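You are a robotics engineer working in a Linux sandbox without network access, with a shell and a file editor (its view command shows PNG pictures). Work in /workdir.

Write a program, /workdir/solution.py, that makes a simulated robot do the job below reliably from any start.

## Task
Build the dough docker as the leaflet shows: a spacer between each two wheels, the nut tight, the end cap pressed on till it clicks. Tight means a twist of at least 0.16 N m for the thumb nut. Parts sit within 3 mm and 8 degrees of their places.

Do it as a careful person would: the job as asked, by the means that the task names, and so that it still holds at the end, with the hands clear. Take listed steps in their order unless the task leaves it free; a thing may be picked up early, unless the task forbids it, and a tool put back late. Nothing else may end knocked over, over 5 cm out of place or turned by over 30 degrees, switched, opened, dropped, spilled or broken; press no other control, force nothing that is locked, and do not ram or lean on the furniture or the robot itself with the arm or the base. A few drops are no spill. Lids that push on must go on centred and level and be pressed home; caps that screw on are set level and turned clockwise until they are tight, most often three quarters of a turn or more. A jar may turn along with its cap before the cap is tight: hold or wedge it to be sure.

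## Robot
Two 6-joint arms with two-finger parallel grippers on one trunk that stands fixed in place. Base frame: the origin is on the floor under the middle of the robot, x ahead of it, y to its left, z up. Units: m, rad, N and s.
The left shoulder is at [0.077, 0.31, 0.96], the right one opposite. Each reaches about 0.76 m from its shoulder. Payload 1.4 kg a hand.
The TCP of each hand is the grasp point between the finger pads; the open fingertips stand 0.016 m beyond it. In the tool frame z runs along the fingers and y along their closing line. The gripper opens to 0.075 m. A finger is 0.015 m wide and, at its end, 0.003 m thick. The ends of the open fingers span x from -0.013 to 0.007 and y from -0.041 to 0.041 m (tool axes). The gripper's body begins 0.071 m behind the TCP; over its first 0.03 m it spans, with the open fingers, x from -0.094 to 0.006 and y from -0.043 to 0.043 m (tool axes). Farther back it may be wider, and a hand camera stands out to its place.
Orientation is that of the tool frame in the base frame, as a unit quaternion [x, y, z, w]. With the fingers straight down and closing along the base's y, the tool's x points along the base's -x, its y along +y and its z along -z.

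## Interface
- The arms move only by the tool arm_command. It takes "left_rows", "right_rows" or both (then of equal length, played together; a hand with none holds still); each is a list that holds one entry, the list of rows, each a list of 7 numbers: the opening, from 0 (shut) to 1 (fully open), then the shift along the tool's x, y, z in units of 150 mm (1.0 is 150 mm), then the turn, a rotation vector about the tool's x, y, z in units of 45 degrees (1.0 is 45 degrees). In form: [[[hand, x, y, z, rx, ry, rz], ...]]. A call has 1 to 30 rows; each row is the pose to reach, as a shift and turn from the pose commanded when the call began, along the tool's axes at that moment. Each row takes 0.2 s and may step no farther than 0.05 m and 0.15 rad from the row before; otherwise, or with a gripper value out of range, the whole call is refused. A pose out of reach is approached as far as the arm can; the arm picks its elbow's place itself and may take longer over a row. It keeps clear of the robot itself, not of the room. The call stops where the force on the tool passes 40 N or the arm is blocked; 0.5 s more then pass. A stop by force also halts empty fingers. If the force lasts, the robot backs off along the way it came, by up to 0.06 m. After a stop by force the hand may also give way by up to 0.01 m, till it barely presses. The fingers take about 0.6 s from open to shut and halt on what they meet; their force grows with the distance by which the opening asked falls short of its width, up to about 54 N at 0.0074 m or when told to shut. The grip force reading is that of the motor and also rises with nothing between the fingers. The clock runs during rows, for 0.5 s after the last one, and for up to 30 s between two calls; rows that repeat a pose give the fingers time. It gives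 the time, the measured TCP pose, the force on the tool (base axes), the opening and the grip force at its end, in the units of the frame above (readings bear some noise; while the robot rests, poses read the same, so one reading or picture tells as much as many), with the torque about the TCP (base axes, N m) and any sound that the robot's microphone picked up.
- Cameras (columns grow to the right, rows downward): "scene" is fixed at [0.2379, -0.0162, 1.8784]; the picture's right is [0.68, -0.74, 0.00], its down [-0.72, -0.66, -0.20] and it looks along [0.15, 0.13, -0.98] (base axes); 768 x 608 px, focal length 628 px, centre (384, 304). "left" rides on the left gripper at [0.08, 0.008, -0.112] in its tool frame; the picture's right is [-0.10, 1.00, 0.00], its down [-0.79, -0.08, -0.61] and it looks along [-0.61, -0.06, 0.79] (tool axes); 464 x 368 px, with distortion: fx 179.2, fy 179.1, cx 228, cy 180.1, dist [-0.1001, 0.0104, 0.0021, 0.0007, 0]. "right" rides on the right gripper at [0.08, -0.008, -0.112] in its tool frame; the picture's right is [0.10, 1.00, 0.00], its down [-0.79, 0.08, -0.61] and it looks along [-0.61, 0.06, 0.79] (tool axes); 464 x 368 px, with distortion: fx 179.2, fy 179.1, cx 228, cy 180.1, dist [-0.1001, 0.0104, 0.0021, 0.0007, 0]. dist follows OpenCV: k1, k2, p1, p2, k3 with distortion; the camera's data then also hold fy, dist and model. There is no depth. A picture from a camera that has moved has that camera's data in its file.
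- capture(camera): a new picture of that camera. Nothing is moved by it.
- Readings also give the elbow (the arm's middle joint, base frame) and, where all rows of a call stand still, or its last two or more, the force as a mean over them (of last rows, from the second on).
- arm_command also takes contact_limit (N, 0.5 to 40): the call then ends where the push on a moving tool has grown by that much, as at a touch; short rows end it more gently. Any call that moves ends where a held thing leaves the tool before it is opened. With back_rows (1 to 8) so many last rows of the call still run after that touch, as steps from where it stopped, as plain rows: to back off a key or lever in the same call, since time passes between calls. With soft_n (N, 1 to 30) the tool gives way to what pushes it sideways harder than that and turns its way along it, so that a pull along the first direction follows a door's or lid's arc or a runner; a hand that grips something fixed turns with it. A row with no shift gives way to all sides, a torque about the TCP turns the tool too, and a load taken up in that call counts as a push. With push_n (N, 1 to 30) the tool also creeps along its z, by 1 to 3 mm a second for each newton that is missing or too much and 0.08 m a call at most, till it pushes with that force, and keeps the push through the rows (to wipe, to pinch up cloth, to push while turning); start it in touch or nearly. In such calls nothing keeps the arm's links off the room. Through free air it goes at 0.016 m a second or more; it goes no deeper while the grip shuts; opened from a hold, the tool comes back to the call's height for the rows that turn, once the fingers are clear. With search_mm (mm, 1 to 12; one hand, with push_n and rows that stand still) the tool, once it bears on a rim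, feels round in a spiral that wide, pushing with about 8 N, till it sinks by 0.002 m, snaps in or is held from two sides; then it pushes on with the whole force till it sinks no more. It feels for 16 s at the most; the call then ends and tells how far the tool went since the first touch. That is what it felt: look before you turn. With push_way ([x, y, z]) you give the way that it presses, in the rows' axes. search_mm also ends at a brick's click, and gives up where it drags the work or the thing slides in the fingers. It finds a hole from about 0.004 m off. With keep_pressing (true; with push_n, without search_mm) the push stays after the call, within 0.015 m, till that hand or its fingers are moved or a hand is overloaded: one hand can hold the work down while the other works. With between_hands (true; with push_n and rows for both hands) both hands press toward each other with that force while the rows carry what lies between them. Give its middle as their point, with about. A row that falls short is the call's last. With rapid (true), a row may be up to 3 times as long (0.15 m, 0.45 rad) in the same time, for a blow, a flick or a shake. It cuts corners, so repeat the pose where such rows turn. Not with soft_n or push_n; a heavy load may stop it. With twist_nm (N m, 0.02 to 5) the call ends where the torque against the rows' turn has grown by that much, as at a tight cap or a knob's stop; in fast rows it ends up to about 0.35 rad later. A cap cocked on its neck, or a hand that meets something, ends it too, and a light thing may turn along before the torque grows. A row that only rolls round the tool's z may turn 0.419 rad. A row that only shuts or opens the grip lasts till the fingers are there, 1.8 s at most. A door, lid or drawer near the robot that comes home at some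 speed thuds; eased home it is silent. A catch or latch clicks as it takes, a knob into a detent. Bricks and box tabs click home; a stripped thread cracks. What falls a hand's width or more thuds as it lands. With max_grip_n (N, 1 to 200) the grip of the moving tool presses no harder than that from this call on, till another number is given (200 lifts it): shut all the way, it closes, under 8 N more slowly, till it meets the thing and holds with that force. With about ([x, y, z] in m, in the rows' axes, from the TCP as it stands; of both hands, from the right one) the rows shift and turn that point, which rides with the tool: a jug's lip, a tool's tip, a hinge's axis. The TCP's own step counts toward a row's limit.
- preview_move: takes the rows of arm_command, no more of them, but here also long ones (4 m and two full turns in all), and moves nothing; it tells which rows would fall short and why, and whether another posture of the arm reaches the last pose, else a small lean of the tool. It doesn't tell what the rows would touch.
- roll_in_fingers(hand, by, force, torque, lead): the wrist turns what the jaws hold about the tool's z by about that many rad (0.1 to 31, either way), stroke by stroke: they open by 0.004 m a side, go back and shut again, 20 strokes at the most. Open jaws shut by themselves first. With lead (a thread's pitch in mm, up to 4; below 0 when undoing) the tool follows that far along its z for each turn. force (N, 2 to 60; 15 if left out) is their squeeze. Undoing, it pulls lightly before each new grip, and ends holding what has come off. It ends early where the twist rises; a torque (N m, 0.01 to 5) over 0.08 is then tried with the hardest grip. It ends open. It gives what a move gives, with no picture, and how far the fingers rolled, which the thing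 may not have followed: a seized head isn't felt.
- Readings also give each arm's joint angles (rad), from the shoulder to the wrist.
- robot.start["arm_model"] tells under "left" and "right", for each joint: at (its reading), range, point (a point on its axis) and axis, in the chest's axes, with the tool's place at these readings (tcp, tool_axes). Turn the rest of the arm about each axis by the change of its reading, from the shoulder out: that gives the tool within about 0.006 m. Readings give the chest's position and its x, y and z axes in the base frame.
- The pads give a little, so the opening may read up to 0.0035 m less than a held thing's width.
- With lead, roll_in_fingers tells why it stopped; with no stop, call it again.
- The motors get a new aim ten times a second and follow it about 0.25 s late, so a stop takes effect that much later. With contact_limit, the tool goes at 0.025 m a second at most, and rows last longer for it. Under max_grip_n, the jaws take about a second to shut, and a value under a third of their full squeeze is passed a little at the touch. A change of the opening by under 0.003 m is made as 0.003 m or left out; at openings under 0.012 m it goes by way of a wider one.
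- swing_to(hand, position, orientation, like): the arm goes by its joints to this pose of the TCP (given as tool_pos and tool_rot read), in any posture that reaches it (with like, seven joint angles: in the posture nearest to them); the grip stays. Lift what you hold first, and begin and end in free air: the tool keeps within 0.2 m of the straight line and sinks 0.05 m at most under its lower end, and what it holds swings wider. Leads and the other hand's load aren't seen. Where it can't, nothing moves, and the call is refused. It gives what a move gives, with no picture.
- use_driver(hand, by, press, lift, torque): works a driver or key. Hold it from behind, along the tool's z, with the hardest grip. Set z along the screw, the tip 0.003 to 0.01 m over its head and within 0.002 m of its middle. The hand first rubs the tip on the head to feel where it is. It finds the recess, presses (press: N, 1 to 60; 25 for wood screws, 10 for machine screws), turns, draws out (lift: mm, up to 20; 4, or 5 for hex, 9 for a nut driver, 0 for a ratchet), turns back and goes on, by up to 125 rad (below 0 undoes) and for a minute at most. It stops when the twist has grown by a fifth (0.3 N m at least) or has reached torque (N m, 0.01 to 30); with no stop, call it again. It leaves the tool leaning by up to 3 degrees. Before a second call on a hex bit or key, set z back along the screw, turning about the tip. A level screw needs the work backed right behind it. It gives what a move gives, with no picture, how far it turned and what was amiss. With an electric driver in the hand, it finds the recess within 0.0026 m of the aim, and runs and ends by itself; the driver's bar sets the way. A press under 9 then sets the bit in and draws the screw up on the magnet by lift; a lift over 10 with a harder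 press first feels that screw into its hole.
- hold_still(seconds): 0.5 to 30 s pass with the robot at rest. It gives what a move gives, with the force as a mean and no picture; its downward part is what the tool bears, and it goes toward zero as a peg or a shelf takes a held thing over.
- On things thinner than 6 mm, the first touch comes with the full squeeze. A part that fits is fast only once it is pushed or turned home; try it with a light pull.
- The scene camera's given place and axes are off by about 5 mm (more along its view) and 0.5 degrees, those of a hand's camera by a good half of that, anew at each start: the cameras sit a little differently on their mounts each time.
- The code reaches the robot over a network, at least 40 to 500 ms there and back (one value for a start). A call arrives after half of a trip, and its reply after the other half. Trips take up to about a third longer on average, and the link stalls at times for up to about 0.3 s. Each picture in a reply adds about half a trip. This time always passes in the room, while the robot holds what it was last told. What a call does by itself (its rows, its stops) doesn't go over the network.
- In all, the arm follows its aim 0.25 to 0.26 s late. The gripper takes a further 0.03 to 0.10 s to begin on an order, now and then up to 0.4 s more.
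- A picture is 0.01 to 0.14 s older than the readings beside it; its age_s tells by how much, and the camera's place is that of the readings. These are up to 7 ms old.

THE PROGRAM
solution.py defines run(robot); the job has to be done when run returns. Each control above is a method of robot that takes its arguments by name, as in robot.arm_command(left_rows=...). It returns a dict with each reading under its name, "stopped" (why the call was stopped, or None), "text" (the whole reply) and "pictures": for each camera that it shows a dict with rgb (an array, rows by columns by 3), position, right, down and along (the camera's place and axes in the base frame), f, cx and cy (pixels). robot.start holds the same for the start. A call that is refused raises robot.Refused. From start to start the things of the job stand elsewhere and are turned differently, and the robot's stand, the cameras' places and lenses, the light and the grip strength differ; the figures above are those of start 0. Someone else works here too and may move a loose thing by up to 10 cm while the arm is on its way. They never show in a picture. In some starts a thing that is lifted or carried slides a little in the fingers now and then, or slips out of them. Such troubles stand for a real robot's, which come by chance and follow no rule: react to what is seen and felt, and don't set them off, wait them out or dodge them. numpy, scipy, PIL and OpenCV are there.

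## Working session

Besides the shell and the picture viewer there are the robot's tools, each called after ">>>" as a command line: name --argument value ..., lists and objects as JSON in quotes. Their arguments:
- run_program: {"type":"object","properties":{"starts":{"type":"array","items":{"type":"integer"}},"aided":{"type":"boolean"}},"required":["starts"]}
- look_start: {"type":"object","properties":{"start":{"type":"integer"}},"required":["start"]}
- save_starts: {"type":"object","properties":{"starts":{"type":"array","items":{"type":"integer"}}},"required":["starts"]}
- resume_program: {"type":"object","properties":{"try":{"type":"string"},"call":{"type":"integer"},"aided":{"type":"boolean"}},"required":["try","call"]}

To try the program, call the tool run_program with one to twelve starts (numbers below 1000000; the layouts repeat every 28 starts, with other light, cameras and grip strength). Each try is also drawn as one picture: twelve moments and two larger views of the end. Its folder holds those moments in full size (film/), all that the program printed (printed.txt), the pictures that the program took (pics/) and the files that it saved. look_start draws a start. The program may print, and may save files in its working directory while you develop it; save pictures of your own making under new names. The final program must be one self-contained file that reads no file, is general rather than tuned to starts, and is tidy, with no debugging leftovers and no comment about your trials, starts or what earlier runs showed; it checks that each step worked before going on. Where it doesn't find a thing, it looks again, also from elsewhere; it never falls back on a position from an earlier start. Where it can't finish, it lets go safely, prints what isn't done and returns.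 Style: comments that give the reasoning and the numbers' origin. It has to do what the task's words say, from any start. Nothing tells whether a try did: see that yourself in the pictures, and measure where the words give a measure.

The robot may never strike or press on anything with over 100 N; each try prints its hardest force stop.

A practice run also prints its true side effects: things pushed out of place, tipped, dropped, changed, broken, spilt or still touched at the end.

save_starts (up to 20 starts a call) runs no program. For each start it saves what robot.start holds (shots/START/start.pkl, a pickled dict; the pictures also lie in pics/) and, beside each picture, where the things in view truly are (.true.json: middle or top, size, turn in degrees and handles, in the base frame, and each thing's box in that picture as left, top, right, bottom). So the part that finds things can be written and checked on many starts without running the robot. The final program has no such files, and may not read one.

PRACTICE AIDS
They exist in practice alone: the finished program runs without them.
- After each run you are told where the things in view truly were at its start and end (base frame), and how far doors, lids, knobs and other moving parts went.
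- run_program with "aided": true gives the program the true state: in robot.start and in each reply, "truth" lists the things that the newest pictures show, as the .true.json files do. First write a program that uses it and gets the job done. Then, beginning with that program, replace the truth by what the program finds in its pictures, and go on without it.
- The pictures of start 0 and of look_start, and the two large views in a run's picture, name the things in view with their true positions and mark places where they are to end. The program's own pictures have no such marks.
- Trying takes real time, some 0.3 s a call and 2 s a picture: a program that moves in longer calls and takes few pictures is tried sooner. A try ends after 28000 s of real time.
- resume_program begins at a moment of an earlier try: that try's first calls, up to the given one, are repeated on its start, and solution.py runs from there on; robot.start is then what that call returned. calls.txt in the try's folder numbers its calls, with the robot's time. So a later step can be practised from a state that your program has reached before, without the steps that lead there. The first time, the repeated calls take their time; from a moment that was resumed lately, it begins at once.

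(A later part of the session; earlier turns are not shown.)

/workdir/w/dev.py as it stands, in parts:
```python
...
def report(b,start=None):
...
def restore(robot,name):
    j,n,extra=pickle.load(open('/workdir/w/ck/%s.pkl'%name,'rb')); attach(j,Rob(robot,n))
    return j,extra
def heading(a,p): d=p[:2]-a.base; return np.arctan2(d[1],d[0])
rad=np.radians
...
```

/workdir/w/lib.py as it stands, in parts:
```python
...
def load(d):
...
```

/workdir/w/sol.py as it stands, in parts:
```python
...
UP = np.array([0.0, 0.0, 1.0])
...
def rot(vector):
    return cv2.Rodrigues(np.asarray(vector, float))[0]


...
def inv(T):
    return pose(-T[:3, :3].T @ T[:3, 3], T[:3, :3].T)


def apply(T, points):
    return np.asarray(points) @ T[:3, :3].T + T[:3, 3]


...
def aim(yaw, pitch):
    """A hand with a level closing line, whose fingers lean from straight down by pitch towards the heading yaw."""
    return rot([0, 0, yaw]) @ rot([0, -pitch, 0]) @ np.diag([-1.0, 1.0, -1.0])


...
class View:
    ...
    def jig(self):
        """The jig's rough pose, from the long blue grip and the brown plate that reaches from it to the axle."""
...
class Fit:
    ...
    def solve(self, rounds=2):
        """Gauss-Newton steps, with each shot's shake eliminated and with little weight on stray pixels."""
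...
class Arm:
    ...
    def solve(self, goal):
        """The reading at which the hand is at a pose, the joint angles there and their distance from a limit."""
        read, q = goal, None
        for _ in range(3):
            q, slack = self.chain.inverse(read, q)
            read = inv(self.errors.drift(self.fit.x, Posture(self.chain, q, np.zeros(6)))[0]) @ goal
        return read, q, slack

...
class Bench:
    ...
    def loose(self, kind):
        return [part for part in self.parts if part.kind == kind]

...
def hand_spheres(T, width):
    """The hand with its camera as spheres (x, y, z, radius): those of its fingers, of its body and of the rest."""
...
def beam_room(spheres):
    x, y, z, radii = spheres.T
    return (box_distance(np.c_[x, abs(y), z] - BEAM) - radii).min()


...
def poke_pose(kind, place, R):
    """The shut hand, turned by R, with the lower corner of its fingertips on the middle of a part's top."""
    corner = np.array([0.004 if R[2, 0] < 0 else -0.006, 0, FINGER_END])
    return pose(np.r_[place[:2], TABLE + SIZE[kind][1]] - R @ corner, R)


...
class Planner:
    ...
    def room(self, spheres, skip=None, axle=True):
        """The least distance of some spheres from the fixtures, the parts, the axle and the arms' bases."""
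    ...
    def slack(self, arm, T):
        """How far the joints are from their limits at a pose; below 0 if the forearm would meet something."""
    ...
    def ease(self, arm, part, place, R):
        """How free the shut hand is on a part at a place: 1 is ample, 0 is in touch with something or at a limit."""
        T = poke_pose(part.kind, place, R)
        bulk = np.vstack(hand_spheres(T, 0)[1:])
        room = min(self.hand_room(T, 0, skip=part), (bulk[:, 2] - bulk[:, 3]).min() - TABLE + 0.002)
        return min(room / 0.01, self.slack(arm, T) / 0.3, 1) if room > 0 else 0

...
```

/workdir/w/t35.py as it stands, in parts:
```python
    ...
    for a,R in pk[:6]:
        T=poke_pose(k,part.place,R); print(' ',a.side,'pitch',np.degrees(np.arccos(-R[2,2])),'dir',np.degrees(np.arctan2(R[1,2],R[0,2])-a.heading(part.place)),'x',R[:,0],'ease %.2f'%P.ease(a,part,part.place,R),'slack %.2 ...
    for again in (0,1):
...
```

```bash
cd /workdir/w; tail -14 ../runs/033_start378563/log.txt | cut -c1-200; cat t32.py | head -30; cat > t63.py <<'E'
from dev import *
sol.log=lambda *a:None
for ck in ('033_start378563_s13','025_start3_s13'):
    j,n,_=pickle.load(open('ck/%s.pkl'%ck,'rb')); b=j.bench; P=j.planner
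    if not hasattr(b,'creep'): continue
    w=b.loose('wheel')[0]; a=j.arms[0]
    print(ck,w.place,w.sightings,len(j.arms),a.base,'jig',b.jig[:2,3],apply(inv(b.jig),w.place),a.chain.limits.T); report(b)
    for swing,pitch,roll in [(s,p,0) for s in range(-90,91,30) for p in (0,15,30,45)]+[(s,p,r) for s in (-30,-15,0,15,30) for p in (-30,-20) for r in (-60,60)]:
        R=aim(a.heading(w.place)+rad(swing),rad(pitch))@rot(UP*rad(roll)); T=poke_pose('wheel',w.place,R)
        f,bo,re_=hand_spheres(T,0); _,q,sl=a.solve(T)
        if sl>-0.2: print(swing,pitch,roll,'ease %.2f'%P.ease(a,w,w.place,R),'room %.3f beam rest %.3f body %.3f'%(P.room(np.r_[f,bo,re_],skip=w),beam_room(re_),beam_room(bo)),'slack %.2f %.2f'%(sl,P.slack(a,T)),q)
E
python3 t63.py
```

```text
   rod 0.18 of 0.78
   top spacer 0.99
CK s13 call 213
! no plan wheel [array([0.16, 0.43, 0.74])]
! no plan wheel [array([0.16, 0.43, 0.74])]
! no plan wheel [array([0.16, 0.43, 0.74])]
! no plan wheel [array([0.16, 0.43, 0.74])]
! no plan wheel [array([0.16, 0.44, 0.74])]
! no plan wheel [array([0.16, 0.44, 0.74])]
! no plan wheel [array([0.16, 0.44, 0.74])]
! no plan wheel [array([0.16, 0.44, 0.74])]
! no plan wheel [array([0.16, 0.44, 0.74])]
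! no plan wheel [array([0.16, 0.44, 0.74])]
! NOT FINISHED Unfinished('no wheel could be picked up')
from dev import *
import sol
sol.log=lambda *a:None
lay=pickle.load(open('layouts.pkl','rb'))
def mk(s):
    d=pickle.load(open(f'../shots/{s}/start.pkl','rb'))
    j=Job(Fake(d)); b=j.bench; og,yaw,parts=lay[s]
    b.jig=pose([*og,0],rot(UP*yaw))
    T=truth(s)
    for k,pl,*r in parts:
        y=[t[2] for t in T if np.linalg.norm(t[1]-pl)<0.003]
        p=Part(b.fit,k,pl,np.radians(y[0]) if y and y[0] is not None else 0); p.sightings=3; b.parts.append(p)
    j.arms=[a for a in j.arms if np.linalg.norm(b.axle(0)[:2]-a.base)<0.64]
    return j
if __name__=='__main__':
  for s in map(int,sys.argv[1:]) if len(sys.argv)>1 else range(28):
    j=mk(s); b=j.bench; out=''; t0=time.time()
    for k in ORDER:
        if not b.loose(k): out+=" missing "+k; b.stack(k); continue
        plan=j.planner.grasp(b.loose(k),j.arms)
        if plan is None: out+=' NONE-%s%s'%(k,[np.round(p.place[:2],2).tolist() for p in b.loose(k)]); b.parts.remove(b.loose(k)[0])
        else:
            part,arm,yaw,pitch,ya=plan; sw=np.degrees(yaw-arm.heading(part.place)); b.parts.remove(part)
            room=j.planner.hand_room(grasp_pose(k,part.place,yaw,pitch),ready_width(k))*1000
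            if abs(sw)>45 or pitch>0.8 or pitch<0.4 or room<4: out+=' %s%s:p%.0f,s%.0f,r%.0f'%(k[0],arm.side[0],np.degrees(pitch),sw,room)
        b.stack(k)
    a,p,y=j.planner.stroke(j.arms)
    print(s,''.join(a.side[0] for a in j.arms),out,'| stroke',len(y),'%.1fs'%(time.time()-t0))
033_start378563_s13 [0.16 0.43 0.74] 2 1 [0.06 0.3 ] jig [0.43 0.36] [-0.14  0.24  0.74] [[-2.58 -1.54  0.45 -1.54  0.03 -2.06]
 [ 3.02  2.06  3.05  1.54  3.11  2.06]]
left off [-0.01 -0.17  0.37  5.3  -0.59 -1.62] sag [ 0.    0.04 -0.01  0.2   0.65 -0.  ] dir [-0.05 -0.02 -0.01 -0.   -0.03 -0.01] bt [14.51 -3.69 -7.23] br [-0.4  -0.78  0.  ] mt [-0.52  1.32  2.84] mr [-0.1   0.3  -0.02]
right off [0. 0. 0. 0. 0. 0.] sag [0. 0. 0. 0. 0. 0.] dir [0. 0. 0. 0. 0. 0.] bt [0. 0. 0.] br [0. 0. 0.] mt [0. 0. 0.] mr [0. 0. 0.]
parts {'bush': 1, 'wheel': 1, 'spacer': 0, 'nut': 1, 'cap': 1} unknowns 129
jig [430.55 360.92] 44.952078523043625 [array([-20.77, -28.42, 752.75]), array([-20.25,  28.33, 752.  ]), array([153.02, -28.42, 751.01])]
-90 0 0 ease 0.00 room 0.051 beam rest 0.000 body -0.034 slack 0.28 -1.00 [-0.78  0.03  2.78  0.24  1.6  -1.39]
-90 15 0 ease 0.00 room 0.052 beam rest -0.020 body -0.028 slack 0.29 -1.00 [-1.02 -0.01  2.77  0.31  1.33 -1.63]
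-90 30 0 ease 0.00 room 0.051 beam rest -0.008 body -0.034 slack 0.10 0.10 [-1.31  0.12  2.68  0.45  1.11 -1.96]
-60 0 0 ease 0.00 room 0.060 beam rest 0.003 body -0.016 slack 0.35 -1.00 [-0.83  0.09  2.71  0.25  1.6  -0.91]
-60 15 0 ease 0.00 room 0.051 beam rest -0.017 body -0.031 slack 0.25 -1.00 [-1.02 -0.04  2.81  0.17  1.36 -1.1 ]
-60 30 0 ease 0.00 room 0.039 beam rest -0.018 body -0.037 slack 0.20 -1.00 [-1.33 -0.06  2.86  0.16  1.07 -1.39]
-60 45 0 ease 0.00 room 0.032 beam rest -0.014 body -0.038 slack 0.25 -1.00 [-1.63  0.13  2.81  0.27  0.82 -1.79]
-30 0 0 ease 0.00 room 0.021 beam rest -0.041 body -0.006 slack 0.40 0.40 [-0.91  0.13  2.66  0.26  1.6  -0.47]
-30 15 0 ease 0.00 room 0.010 beam rest -0.050 body -0.021 slack 0.22 -1.00 [-1.02 -0.07  2.84  0.06  1.45 -0.57]
-30 30 0 ease 0.00 room 0.005 beam rest -0.060 body -0.034 slack 0.03 -1.00 [-1.25 -0.24  3.02 -0.11  1.21 -0.74]
0 0 0 ease 0.00 room -0.003 beam rest -0.054 body -0.000 slack 0.42 0.42 [-1.    0.15  2.63  0.26  1.6  -0.04]
0 15 0 ease 0.00 room -0.025 beam rest -0.080 body -0.013 slack 0.20 -1.00 [-1.02 -0.08  2.85  0.01  1.57 -0.06]
0 30 0 ease 0.00 room -0.050 beam rest -0.097 body -0.027 slack -0.05 -0.05 [-1.05 -0.34  3.11 -0.25  1.53 -0.08]
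30 0 0 ease 0.00 room 0.021 beam rest -0.025 body -0.000 slack 0.41 0.41 [-1.1   0.14  2.64  0.26  1.6   0.39]
30 15 0 ease 0.00 room 0.010 beam rest -0.027 body -0.015 slack 0.21 -1.00 [-1.01 -0.07  2.84  0.04  1.71  0.45]
30 30 0 ease 0.00 room 0.005 beam rest -0.034 body -0.037 slack -0.01 -0.01 [-0.84 -0.28  3.06 -0.18  1.89  0.57]
30 45 0 ease 0.00 room 0.005 beam rest -0.041 body -0.058 slack -0.19 -0.19 [-0.53 -0.25  3.25 -0.49  2.2   0.77]
60 0 0 ease 0.00 room 0.060 beam rest -0.001 body -0.016 slack 0.37 0.37 [-1.19  0.1   2.69  0.25  1.6   0.82]
60 15 0 ease 0.00 room 0.051 beam rest -0.016 body -0.030 slack 0.24 -1.00 [-1.01 -0.05  2.82  0.13  1.81  0.98]
60 30 0 ease 0.00 room 0.039 beam rest -0.022 body -0.034 slack 0.14 -1.00 [-0.72 -0.11  2.92  0.06  2.1   1.24]
60 45 0 ease 0.00 room 0.032 beam rest -0.009 body -0.038 slack 0.14 -1.00 [-0.39  0.06  2.91  0.1   2.38  1.62]
-30 -30 -60 ease 0.00 room 0.095 beam rest 0.043 body 0.026 slack 0.80 0.80 [-0.89  0.59  2.2   0.73  1.83  0.66]
-30 -30 60 ease 0.00 room 0.099 beam rest 0.057 body 0.014 slack 0.75 0.75 [-0.65  0.55  2.3   0.71  1.72 -1.23]
-30 -20 -60 ease 0.00 room 0.070 beam rest 0.020 body 0.016 slack 0.70 0.70 [-0.94  0.43  2.36  0.57  1.77  0.57]
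-30 -20 60 ease 0.00 room 0.083 beam rest 0.039 body -0.002 slack 0.59 0.59 [-0.68  0.38  2.46  0.55  1.69 -1.27]
-15 -30 -60 ease 0.00 room 0.100 beam rest 0.057 body 0.026 slack 0.77 0.77 [-1.    0.6   2.18  0.77  1.76  0.8 ]
-15 -30 60 ease 0.00 room 0.103 beam rest 0.060 body 0.018 slack 0.78 0.78 [-0.76  0.58  2.24  0.76  1.64 -1.09]
-15 -20 -60 ease 0.00 room 0.090 beam rest 0.037 body 0.015 slack 0.71 0.71 [-1.03  0.43  2.34  0.59  1.72  0.74]
-15 -20 60 ease 0.00 room 0.088 beam rest 0.042 body 0.002 slack 0.65 0.65 [-0.77  0.41  2.4   0.58  1.63 -1.1 ]
0 -30 -60 ease 0.00 room 0.101 beam rest 0.060 body 0.026 slack 0.76 0.76 [-1.11  0.6   2.18  0.78  1.68  0.93]
0 -30 60 ease 0.00 room 0.101 beam rest 0.063 body 0.021 slack 0.76 0.76 [-0.86  0.6   2.2   0.78  1.56 -0.95]
0 -20 -60 ease 0.00 room 0.094 beam rest 0.040 body 0.012 slack 0.70 0.70 [-1.12  0.43  2.35  0.6   1.66  0.9 ]
0 -20 60 ease 0.00 room 0.094 beam rest 0.044 body 0.006 slack 0.69 0.69 [-0.86  0.43  2.37  0.6   1.57 -0.94]
15 -30 60 ease 0.00 room 0.100 beam rest 0.051 body 0.023 slack 0.76 0.76 [-0.97  0.6   2.18  0.78  1.48 -0.82]
15 -20 60 ease 0.00 room 0.090 beam rest 0.028 body 0.009 slack 0.71 0.71 [-0.95  0.44  2.35  0.6   1.51 -0.78]
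30 -30 60 ease 0.00 room 0.095 beam rest 0.033 body 0.025 slack 0.78 0.78 [-1.08  0.59  2.19  0.75  1.41 -0.68]
30 -20 60 ease 0.00 room 0.070 beam rest 0.008 body 0.012 slack 0.71 0.71 [-1.04  0.43  2.35  0.58  1.45 -0.62]
```

```bash
cd /workdir/w; ls; wc -l src/*; cat src/f_plan.py
```

```text
__pycache__
a.png
b.png
brief.py
cal.py
cal2.py
cal3.py
ck
cond.py
cr.py
dev.py
e1.py
e2.py
e3.py
e4.py
ed.py
final.py
final_032.py
final_solution.py
layouts.pkl
lib.py
lint.py
m0.jpg
m12.jpg
m18.jpg
m24.jpg
m6.jpg
mk.sh
mont.py
posed_004_start1.pkl
posed_006_start1.pkl
r0.jpg
r16.jpg
rect.py
sol.py
sol_026.py
src
src_021
src_025
src_026
src_027
src_031
src_032
strips.pkl
t1.py
t10.py
t11.py
t12.py
t13.py
t14.py
t15.py
t16.py
t17.py
t18.py
t19.py
t2.py
t20.py
t21.py
t22.py
t23.py
t24.py
t25.py
t26.py
t27.py
t28.py
t29.py
t3.py
t30.py
t31.py
t32.py
t33.py
t34.py
t35.py
t36.py
t37.py
t4.py
t40.py
t41.py
t42.py
t43.py
t44.py
t45.py
t46.py
t47.py
t48.py
t49.py
t5.py
t50.py
t51.py
t52.py
t53.py
t54.py
t55.py
t56.py
t57.py
t58.py
t59.py
t6.py
t60.py
t61.py
t62.py
t63.py
t7.py
t8.py
t9.py
tab.py
up.py
v.jpg
v2.jpg
vis.py
  129 src/a_base.py
  300 src/b_vision.py
  211 src/c_model.py
  157 src/d_arm.py
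  260 src/e_bench.py
  250 src/f_plan.py
  524 src/g_job.py
 1831 total
# ---------------------------------------------------------------------------------------------------- planning

BEAM = (0.155, 0.42, 0.92)  # the front, the ends and the top of the beam that bears the arms, in the base frame
CARRY = 0.955  # the TCP's height on the way: a held part then passes the axle's tip by 0.02 m
PITCHES = (10, 20, 25, 30, 35, 40, 44, 47, 50, 52)  # degrees


def hand_spheres(T, width):
    """The hand with its camera as spheres (x, y, z, radius): those of its fingers, of its body and of the rest."""
    finger = [(0.003, 0.015, 0.003), (-0.005, 0.015, 0.003), (0.003, 0.007, 0.004), (-0.013, 0.007, 0.003),
              (0.003, -0.003, 0.006), (-0.024, -0.003, 0.004), (0, -0.017, 0.009), (-0.02, -0.017, 0.007),
              (-0.04, -0.017, 0.005), *[(x, z, t) for x in (-0.005, -0.025, -0.045, -0.065) for z, t in
                                        ((-0.036, 0.017), (-0.052, 0.026))], (-0.085, -0.052, 0.02)]
    fingers = [(x, sign * (width + t) / 2, z, t / 2) for x, z, t in finger for sign in (-1, 1)]
    body = [(x, y, -0.08, 0.02) for x in (-0.078, -0.055, -0.033, -0.01) for y in (-0.036, -0.012, 0.012, 0.036)]
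    wrist = [(-0.044, 0, z, 0.035) for z in (-0.11, -0.135, -0.16)]
    camera = [(x, 0, -0.122, 0.012) for x in (0, 0.02, 0.04, 0.06)] + [(0.085, 0, -0.12, 0.019)]
    return [np.c_[apply(T, s[:, :3]), s[:, 3]] for s in map(np.array, (fingers, body, wrist + camera))]


def box_distance(outside):
    """The signed distance from a box, given how far a point lies outside it along each axis."""
    return np.linalg.norm(np.maximum(outside, 0), axis=-1) + np.minimum(outside.max(-1), 0)


def beam_room(spheres):
    x, y, z, radii = spheres.T
    return (box_distance(np.c_[x, abs(y), z] - BEAM) - radii).min()


def grasp_pose(kind, place, yaw, pitch):
    """The hand round a part that lies on the table at a place. Pitched fingers meet it with a corner of their ends."""
    R, corner = aim(yaw, pitch), np.array([0.007, 0, 0.014])
    if kind == 'wheel':
        # The corner rests in the notch between two pins, 3.3 mm in radius and 5.3 mm either side of the middle.
        end, back = np.array([np.sin(pitch), -np.cos(pitch)]), np.array([-np.cos(pitch), -np.sin(pitch)])
        ahead, up = (end @ [0.0053, 0.0045] - 0.0033) * end + (back @ [-0.0053, 0.0045] - 0.0033) * back
    else:
        # The part's axis crosses the pads just above the corner, which is rounded and barely clears the table.
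        ahead, up = 0.007 * pitch - 0.008, 0.0003 + max(0, 0.002 * np.cos(pitch) - 0.003 * np.sin(pitch))
        up += 0.09 * max(0, pitch - np.radians(50))  # beyond this pitch the camera has to be kept off the table
    return pose(np.r_[place[:2], TABLE] + rot(UP * yaw) @ [ahead, 0, up] - R @ corner, R)


def poke_pose(kind, place, R):
    """The shut hand, turned by R, with the lower corner of its fingertips on the middle of a part's top."""
    corner = np.array([0.004 if R[2, 0] < 0 else -0.006, 0, FINGER_END])
    return pose(np.r_[place[:2], TABLE + SIZE[kind][1]] - R @ corner, R)


def ready_width(kind):
    return 2 * outer_radius(kind) + (0.008 if kind == 'wheel' else 0.011)


class Planner:
    """Chooses poses and ways that the arms can reach and that keep them clear of everything else."""

    def __init__(self, bench):
        self.bench = bench

    def room(self, spheres, skip=None, axle=True):
        """The least distance of some spheres from the fixtures, the parts, the axle and the arms' bases."""
        bench, (points, radii) = self.bench, (spheres[:, :3], spheres[:, 3])
        if bench.jig is None:
            return (points[:, 2] - radii).min() - TIP
        x, y, z = apply(inv(bench.jig), points).T[..., None]
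        x0, x1, y0, y1, top = np.transpose(JIG + ROOM)
        outside = [np.stack([np.maximum(x0 - x, x - x1), np.maximum(y0 - y, y - y1), z - top], -1)]
        posts = [(*p.place[:2], outer_radius(p.kind), TABLE + SIZE[p.kind][1]) for p in bench.parts if p is not skip]
        posts += [(*arm.base, 0.06, 0.98) for arm in bench.arms.values()]
        if axle:
            posts += [(*bench.axle(0)[:2], AXLE_RADIUS + 0.004, TIP),
                      (*bench.axle(0)[:2], PIN_REACH, bench.stack_top())]
        posts = np.array(posts)
        sideways = np.linalg.norm(points[:, None, :2] - posts[:, :2], axis=-1) - posts[:, 2]
        outside.append(np.stack([sideways, np.minimum(sideways, 0), z - posts[:, 3]], -1))
        return (box_distance(np.concatenate(outside, 1)).min(1) - radii).min()

    def hand_room(self, T, width, **options):
        """The hand's room at a pose. The robot itself halts the gripper's body some 0.03 m short of its beam."""
        fingers, body, rest = hand_spheres(T, width)
        return min(self.room(np.r_[fingers, body, rest], **options), beam_room(rest), beam_room(body) - 0.03)

    def slack(self, arm, T):
        """How far the joints are from their limits at a pose; below 0 if the forearm would meet something."""
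        _, q, slack = arm.solve(T)
        if slack > 0:
            p = arm.chain.forward(q)[2]
            links = np.vstack([np.linspace(p[i], p[i + 1], 4) for i in (2, 3, 4)])
            links = np.c_[links, np.full(len(links), 0.04)]
            if min(self.room(links), beam_room(links)) < 0.005:
                return -1.0
        return slack

    def round_axle(self, yaw, pitch, z):
        """The hand round a part on the axle that has its underside at a height."""
        return shifted(grasp_pose('spacer', self.bench.axle(0), yaw, pitch), UP * (z - TABLE))

    def works(self, arm, yaw, pitch, lowest):
        """Whether a hand can come down the axle to a height."""
        high, low = (self.round_axle(yaw, pitch, z) for z in (TIP + 0.03, lowest))
        return self.hand_room(low, 0.05, axle=False) > 0.004 and all(self.slack(arm, T) > 0.08 for T in (high, low))

    def at_axle(self, arm, pitch, lowest):
        """The heading in which a hand of this pitch best works at the axle, down to a height; or None."""
        yaws = arm.heading(self.bench.axle(0)) + np.radians([0, -15, 15, -30, 30])
        return next((yaw for yaw in yaws if self.works(arm, yaw, pitch, lowest)), None)

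    def stroke(self, arms):
        """The widest clockwise swing of a hand round the nut: (arm, pitch, headings in steps of one row)."""
        step, most, best = 0.14, 22, (None, 0, [])  # 22 headings keep a call's turn under half a circle
        for arm in sorted(arms, key=lambda a: np.linalg.norm(self.bench.axle(0)[:2] - a.base)):
            for pitch in np.radians([30, 20, 40]):
                middle = self.at_axle(arm, pitch, SEAT) if len(best[2]) < most else None
                if middle is not None:
                    left, right = (next((n for n in range(13)
                                         if not self.works(arm, middle + way * (n + 1), pitch, SEAT)), 13)
                                   for way in (step, -step))
                    yaws = middle + step * np.arange(left, -right - 1, -1)
                    if len(yaws) > len(best[2]):
                        best = arm, pitch, yaws[max(0, len(yaws) - most) // 2:][:most]
        return best

    def snap(self, part, yaw):
        """For a wheel, the nearest heading that puts each finger between two pins."""
        if part.kind != 'wheel':
            return yaw
        step = 2 * np.pi / PINS
        return yaw + (part.yaw + step / 2 - np.pi / 2 - yaw + step / 2) % step - step / 2

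    def grasp(self, parts, arms, avoid=(), best=np.inf):
        """The best (part, arm, yaw, pitch, yaw at the axle) to take one of some parts with, or None.

        Fingers that point straight down reach only 0.45 m; 30 degrees of pitch reach 0.62 m, and at 50 degrees, with
        0.70 m, the camera is down at the table. A part stays level only if the pitch stays, so it must suit the axle
        too. The cost grows with odd postures, nearness to other things and nearness to the joints' limits; only one
        that is under best will do.
        """
        options, works = [], {}
        for part in parts:
            for arm in arms:
                far = np.linalg.norm(part.place[:2] - arm.base)
                swings = range(-108, 109, 36) if part.kind == 'wheel' else range(-108, 109, 12)
                # Upright fingers don't get between a wheel's pins, and the last pitch grips too high for thin parts.
                for pitch in PITCHES[part.kind == 'wheel':None if part.kind in RESTS else -1]:
                    if far > 0.51 + 0.004 * pitch:
                        continue
                    for swing in swings:
                        yaw = self.snap(part, arm.heading(part.place) + np.radians(swing))
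                        cost = ((pitch - 34) / 15) ** 2 + ((yaw - arm.heading(part.place)) / 0.8) ** 2 + far
                        cost += 1.5 * (part.sightings < 2)
                        cost += sum(a is arm and np.linalg.norm(p - part.place) < 0.02 and abs(y - yaw) < 0.3
                                    for a, p, y in avoid) * 2
                        options.append((cost, part, arm, yaw, np.radians(pitch)))
        plan = None
        for cost, part, arm, yaw, pitch in sorted(options, key=lambda option: option[0]):
            if cost > best:
                break
            T = grasp_pose(part.kind, part.place, yaw, pitch)
            room = self.hand_room(T, ready_width(part.kind), skip=part)
            cost += 6 * max(0, 1 - room / 0.007) ** 2
            if room < -0.001 or cost > best:
                continue
            if (arm, pitch) not in works:
                works[arm, pitch] = self.at_axle(arm, pitch, max(self.bench.stack_top(), 0.835))
            if works[arm, pitch] is None:
                continue
            slack = min(self.slack(arm, T), self.slack(arm, shifted(T, UP * 0.03)))
            cost += 3 * max(0, 1 - slack / 0.35) ** 2
            if slack > 0.04 and cost < best:
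                best, plan = cost, (part, arm, yaw, pitch, works[arm, pitch])
        return plan

    def ease(self, arm, part, place, R):
        """How free the shut hand is on a part at a place: 1 is ample, 0 is in touch with something or at a limit."""
        T = poke_pose(part.kind, place, R)
        bulk = np.vstack(hand_spheres(T, 0)[1:])
        room = min(self.hand_room(T, 0, skip=part), (bulk[:, 2] - bulk[:, 3]).min() - TABLE + 0.002)
        return min(room / 0.01, self.slack(arm, T) / 0.3, 1) if room > 0 else 0

    def pokes(self, part, arms):
        """The ways to set the shut fingertips on a part, the best first: (arm, the hand's turn).

        Rolled by 60 degrees, the hand clears the table up to a pitch of 66 degrees, which reaches 0.74 m, and it can
        lean back under the edge of the beam.
        """
        turns = [(swing, pitch, 0) for swing in range(-90, 91, 30) for pitch in (0, 15, 30, 45)]
        turns += [(swing, pitch, roll) for swing in (-30, -15, 0, 15, 30) for pitch in (-30, -20, 58, 62, 66)
                  for roll in (-60, 60)]
        found = []
        for arm in arms:
            for swing, pitch, roll in np.radians(turns):
                R = aim(arm.heading(part.place) + swing, pitch) @ rot(UP * roll)
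                ease = self.ease(arm, part, part.place, R)
                if ease > 0.1:
                    found.append((ease - 0.1 * (abs(swing) + abs(pitch - 0.4)), arm, R))
        return [option[1:] for option in sorted(found, key=lambda option: -option[0])]

    def drag(self, part, arms, again):
        """How to draw a part that can't be grasped to where it can: (arm, the hand's turn, the shift), or None.

        When it is planned again, after some drags have failed, it takes another of the ways to poke the part.
        """
        fit, start, radius = self.bench.fit, part.place, outer_radius(part.kind)
        pokes = self.pokes(part, arms)
        if not pokes:
            return None
        pokes = (2 * pokes)[again % len(pokes):][:6]
        least = min(0.003, self.room(np.c_[[start], radius], skip=part) - 0.0005)
        for cost in (2, 5, 12):  # to an easy grasp, if there can be one
            for shift in np.vstack([ring(length, 12) for length in (0.04, 0.07, 0.1)]):
                way = np.c_[np.linspace(start, start + shift, 10), np.full(10, radius)]
                if apply(inv(self.bench.jig), start + shift)[0] < NEAR_EDGE + 0.06 or self.room(way, skip=part) < least:
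                    continue
                fit.x[part.mark] = start + shift
                plan = self.grasp([part], arms, best=cost + 1.5 * (part.sightings < 2))
                fit.x[part.mark] = start
                for arm, R in pokes if plan else ():
                    if all(self.ease(arm, part, start + share * shift, R) > 0.1 for share in (0.5, 1)):
                        return arm, R, shift
        return None

    def above(self, arm, T):
        """A pose at carrying height from which the hand can come down to T in a straight line."""
        if T[2, 3] > CARRY - 0.025:
            return shifted(T, UP * max(0, CARRY - T[2, 3]))
        heading = arm.heading(T[:3, 3])
        best = None
        for R in [T[:3, :3]] + ([] if arm.held else [aim(heading, 0.4)]):
            for shift in (0, -0.03, 0.04, -0.06, 0.08, 0.12):
                top = pose(np.r_[T[:2, 3], CARRY] + shift * rot(UP * heading)[:, 0], R)
                way = [between(T, top, share) for share in (0.25, 0.5, 0.75, 1)]
                merit = min(min(self.slack(arm, P) / 0.1, self.hand_room(P, arm.opening, axle=not arm.on_axle) / 0.008)
                            for P in way)
                if merit > 1:
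                    return top
                if best is None or merit > best[0]:
                    best = merit, top
        return best[1]

    def route(self, arm, goal):
        """Up, across and down. The way across bends round the arm's base, as the joints like it."""
        first, last = self.above(arm, arm.tool()), self.above(arm, goal)
        swing = arm.heading(last[:3, 3]) - arm.heading(first[:3, 3])
        base = np.r_[arm.base, 0]
        straight = turn(-UP * swing, base) @ last
        n = 1 + int(abs(swing) / 0.2)
        return [turn(UP * swing * i / n, base) @ between(first, straight, i / n) for i in range(n + 1)] + [goal]
```

```bash
cd /workdir/w; cat t63.py; cat /workdir/solution.py; cp final_032.py /workdir/w/fallback_solution.py
```

```text
from dev import *
sol.log=lambda *a:None
for ck in ('033_start378563_s13','025_start3_s13'):
    j,n,_=pickle.load(open('ck/%s.pkl'%ck,'rb')); b=j.bench; P=j.planner
    if not hasattr(b,'creep'): continue
    w=b.loose('wheel')[0]; a=j.arms[0]
    print(ck,w.place,w.sightings,len(j.arms),a.base,'jig',b.jig[:2,3],apply(inv(b.jig),w.place),a.chain.limits.T); report(b)
    for swing,pitch,roll in [(s,p,0) for s in range(-90,91,30) for p in (0,15,30,45)]+[(s,p,r) for s in (-30,-15,0,15,30) for p in (-30,-20) for r in (-60,60)]:
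        R=aim(a.heading(w.place)+rad(swing),rad(pitch))@rot(UP*rad(roll)); T=poke_pose('wheel',w.place,R)
        f,bo,re_=hand_spheres(T,0); _,q,sl=a.solve(T)
        if sl>-0.2: print(swing,pitch,roll,'ease %.2f'%P.ease(a,w,w.place,R),'room %.3f beam rest %.3f body %.3f'%(P.room(np.r_[f,bo,re_],skip=w),beam_room(re_),beam_room(bo)),'slack %.2f %.2f'%(sl,P.slack(a,T)),q)
import sys; sys.path.insert(0,'/workdir/w')
from dev import *
def run(robot):
    tofile()
    carry_on(DJob(Rob(robot)),robot,upto=14)
```

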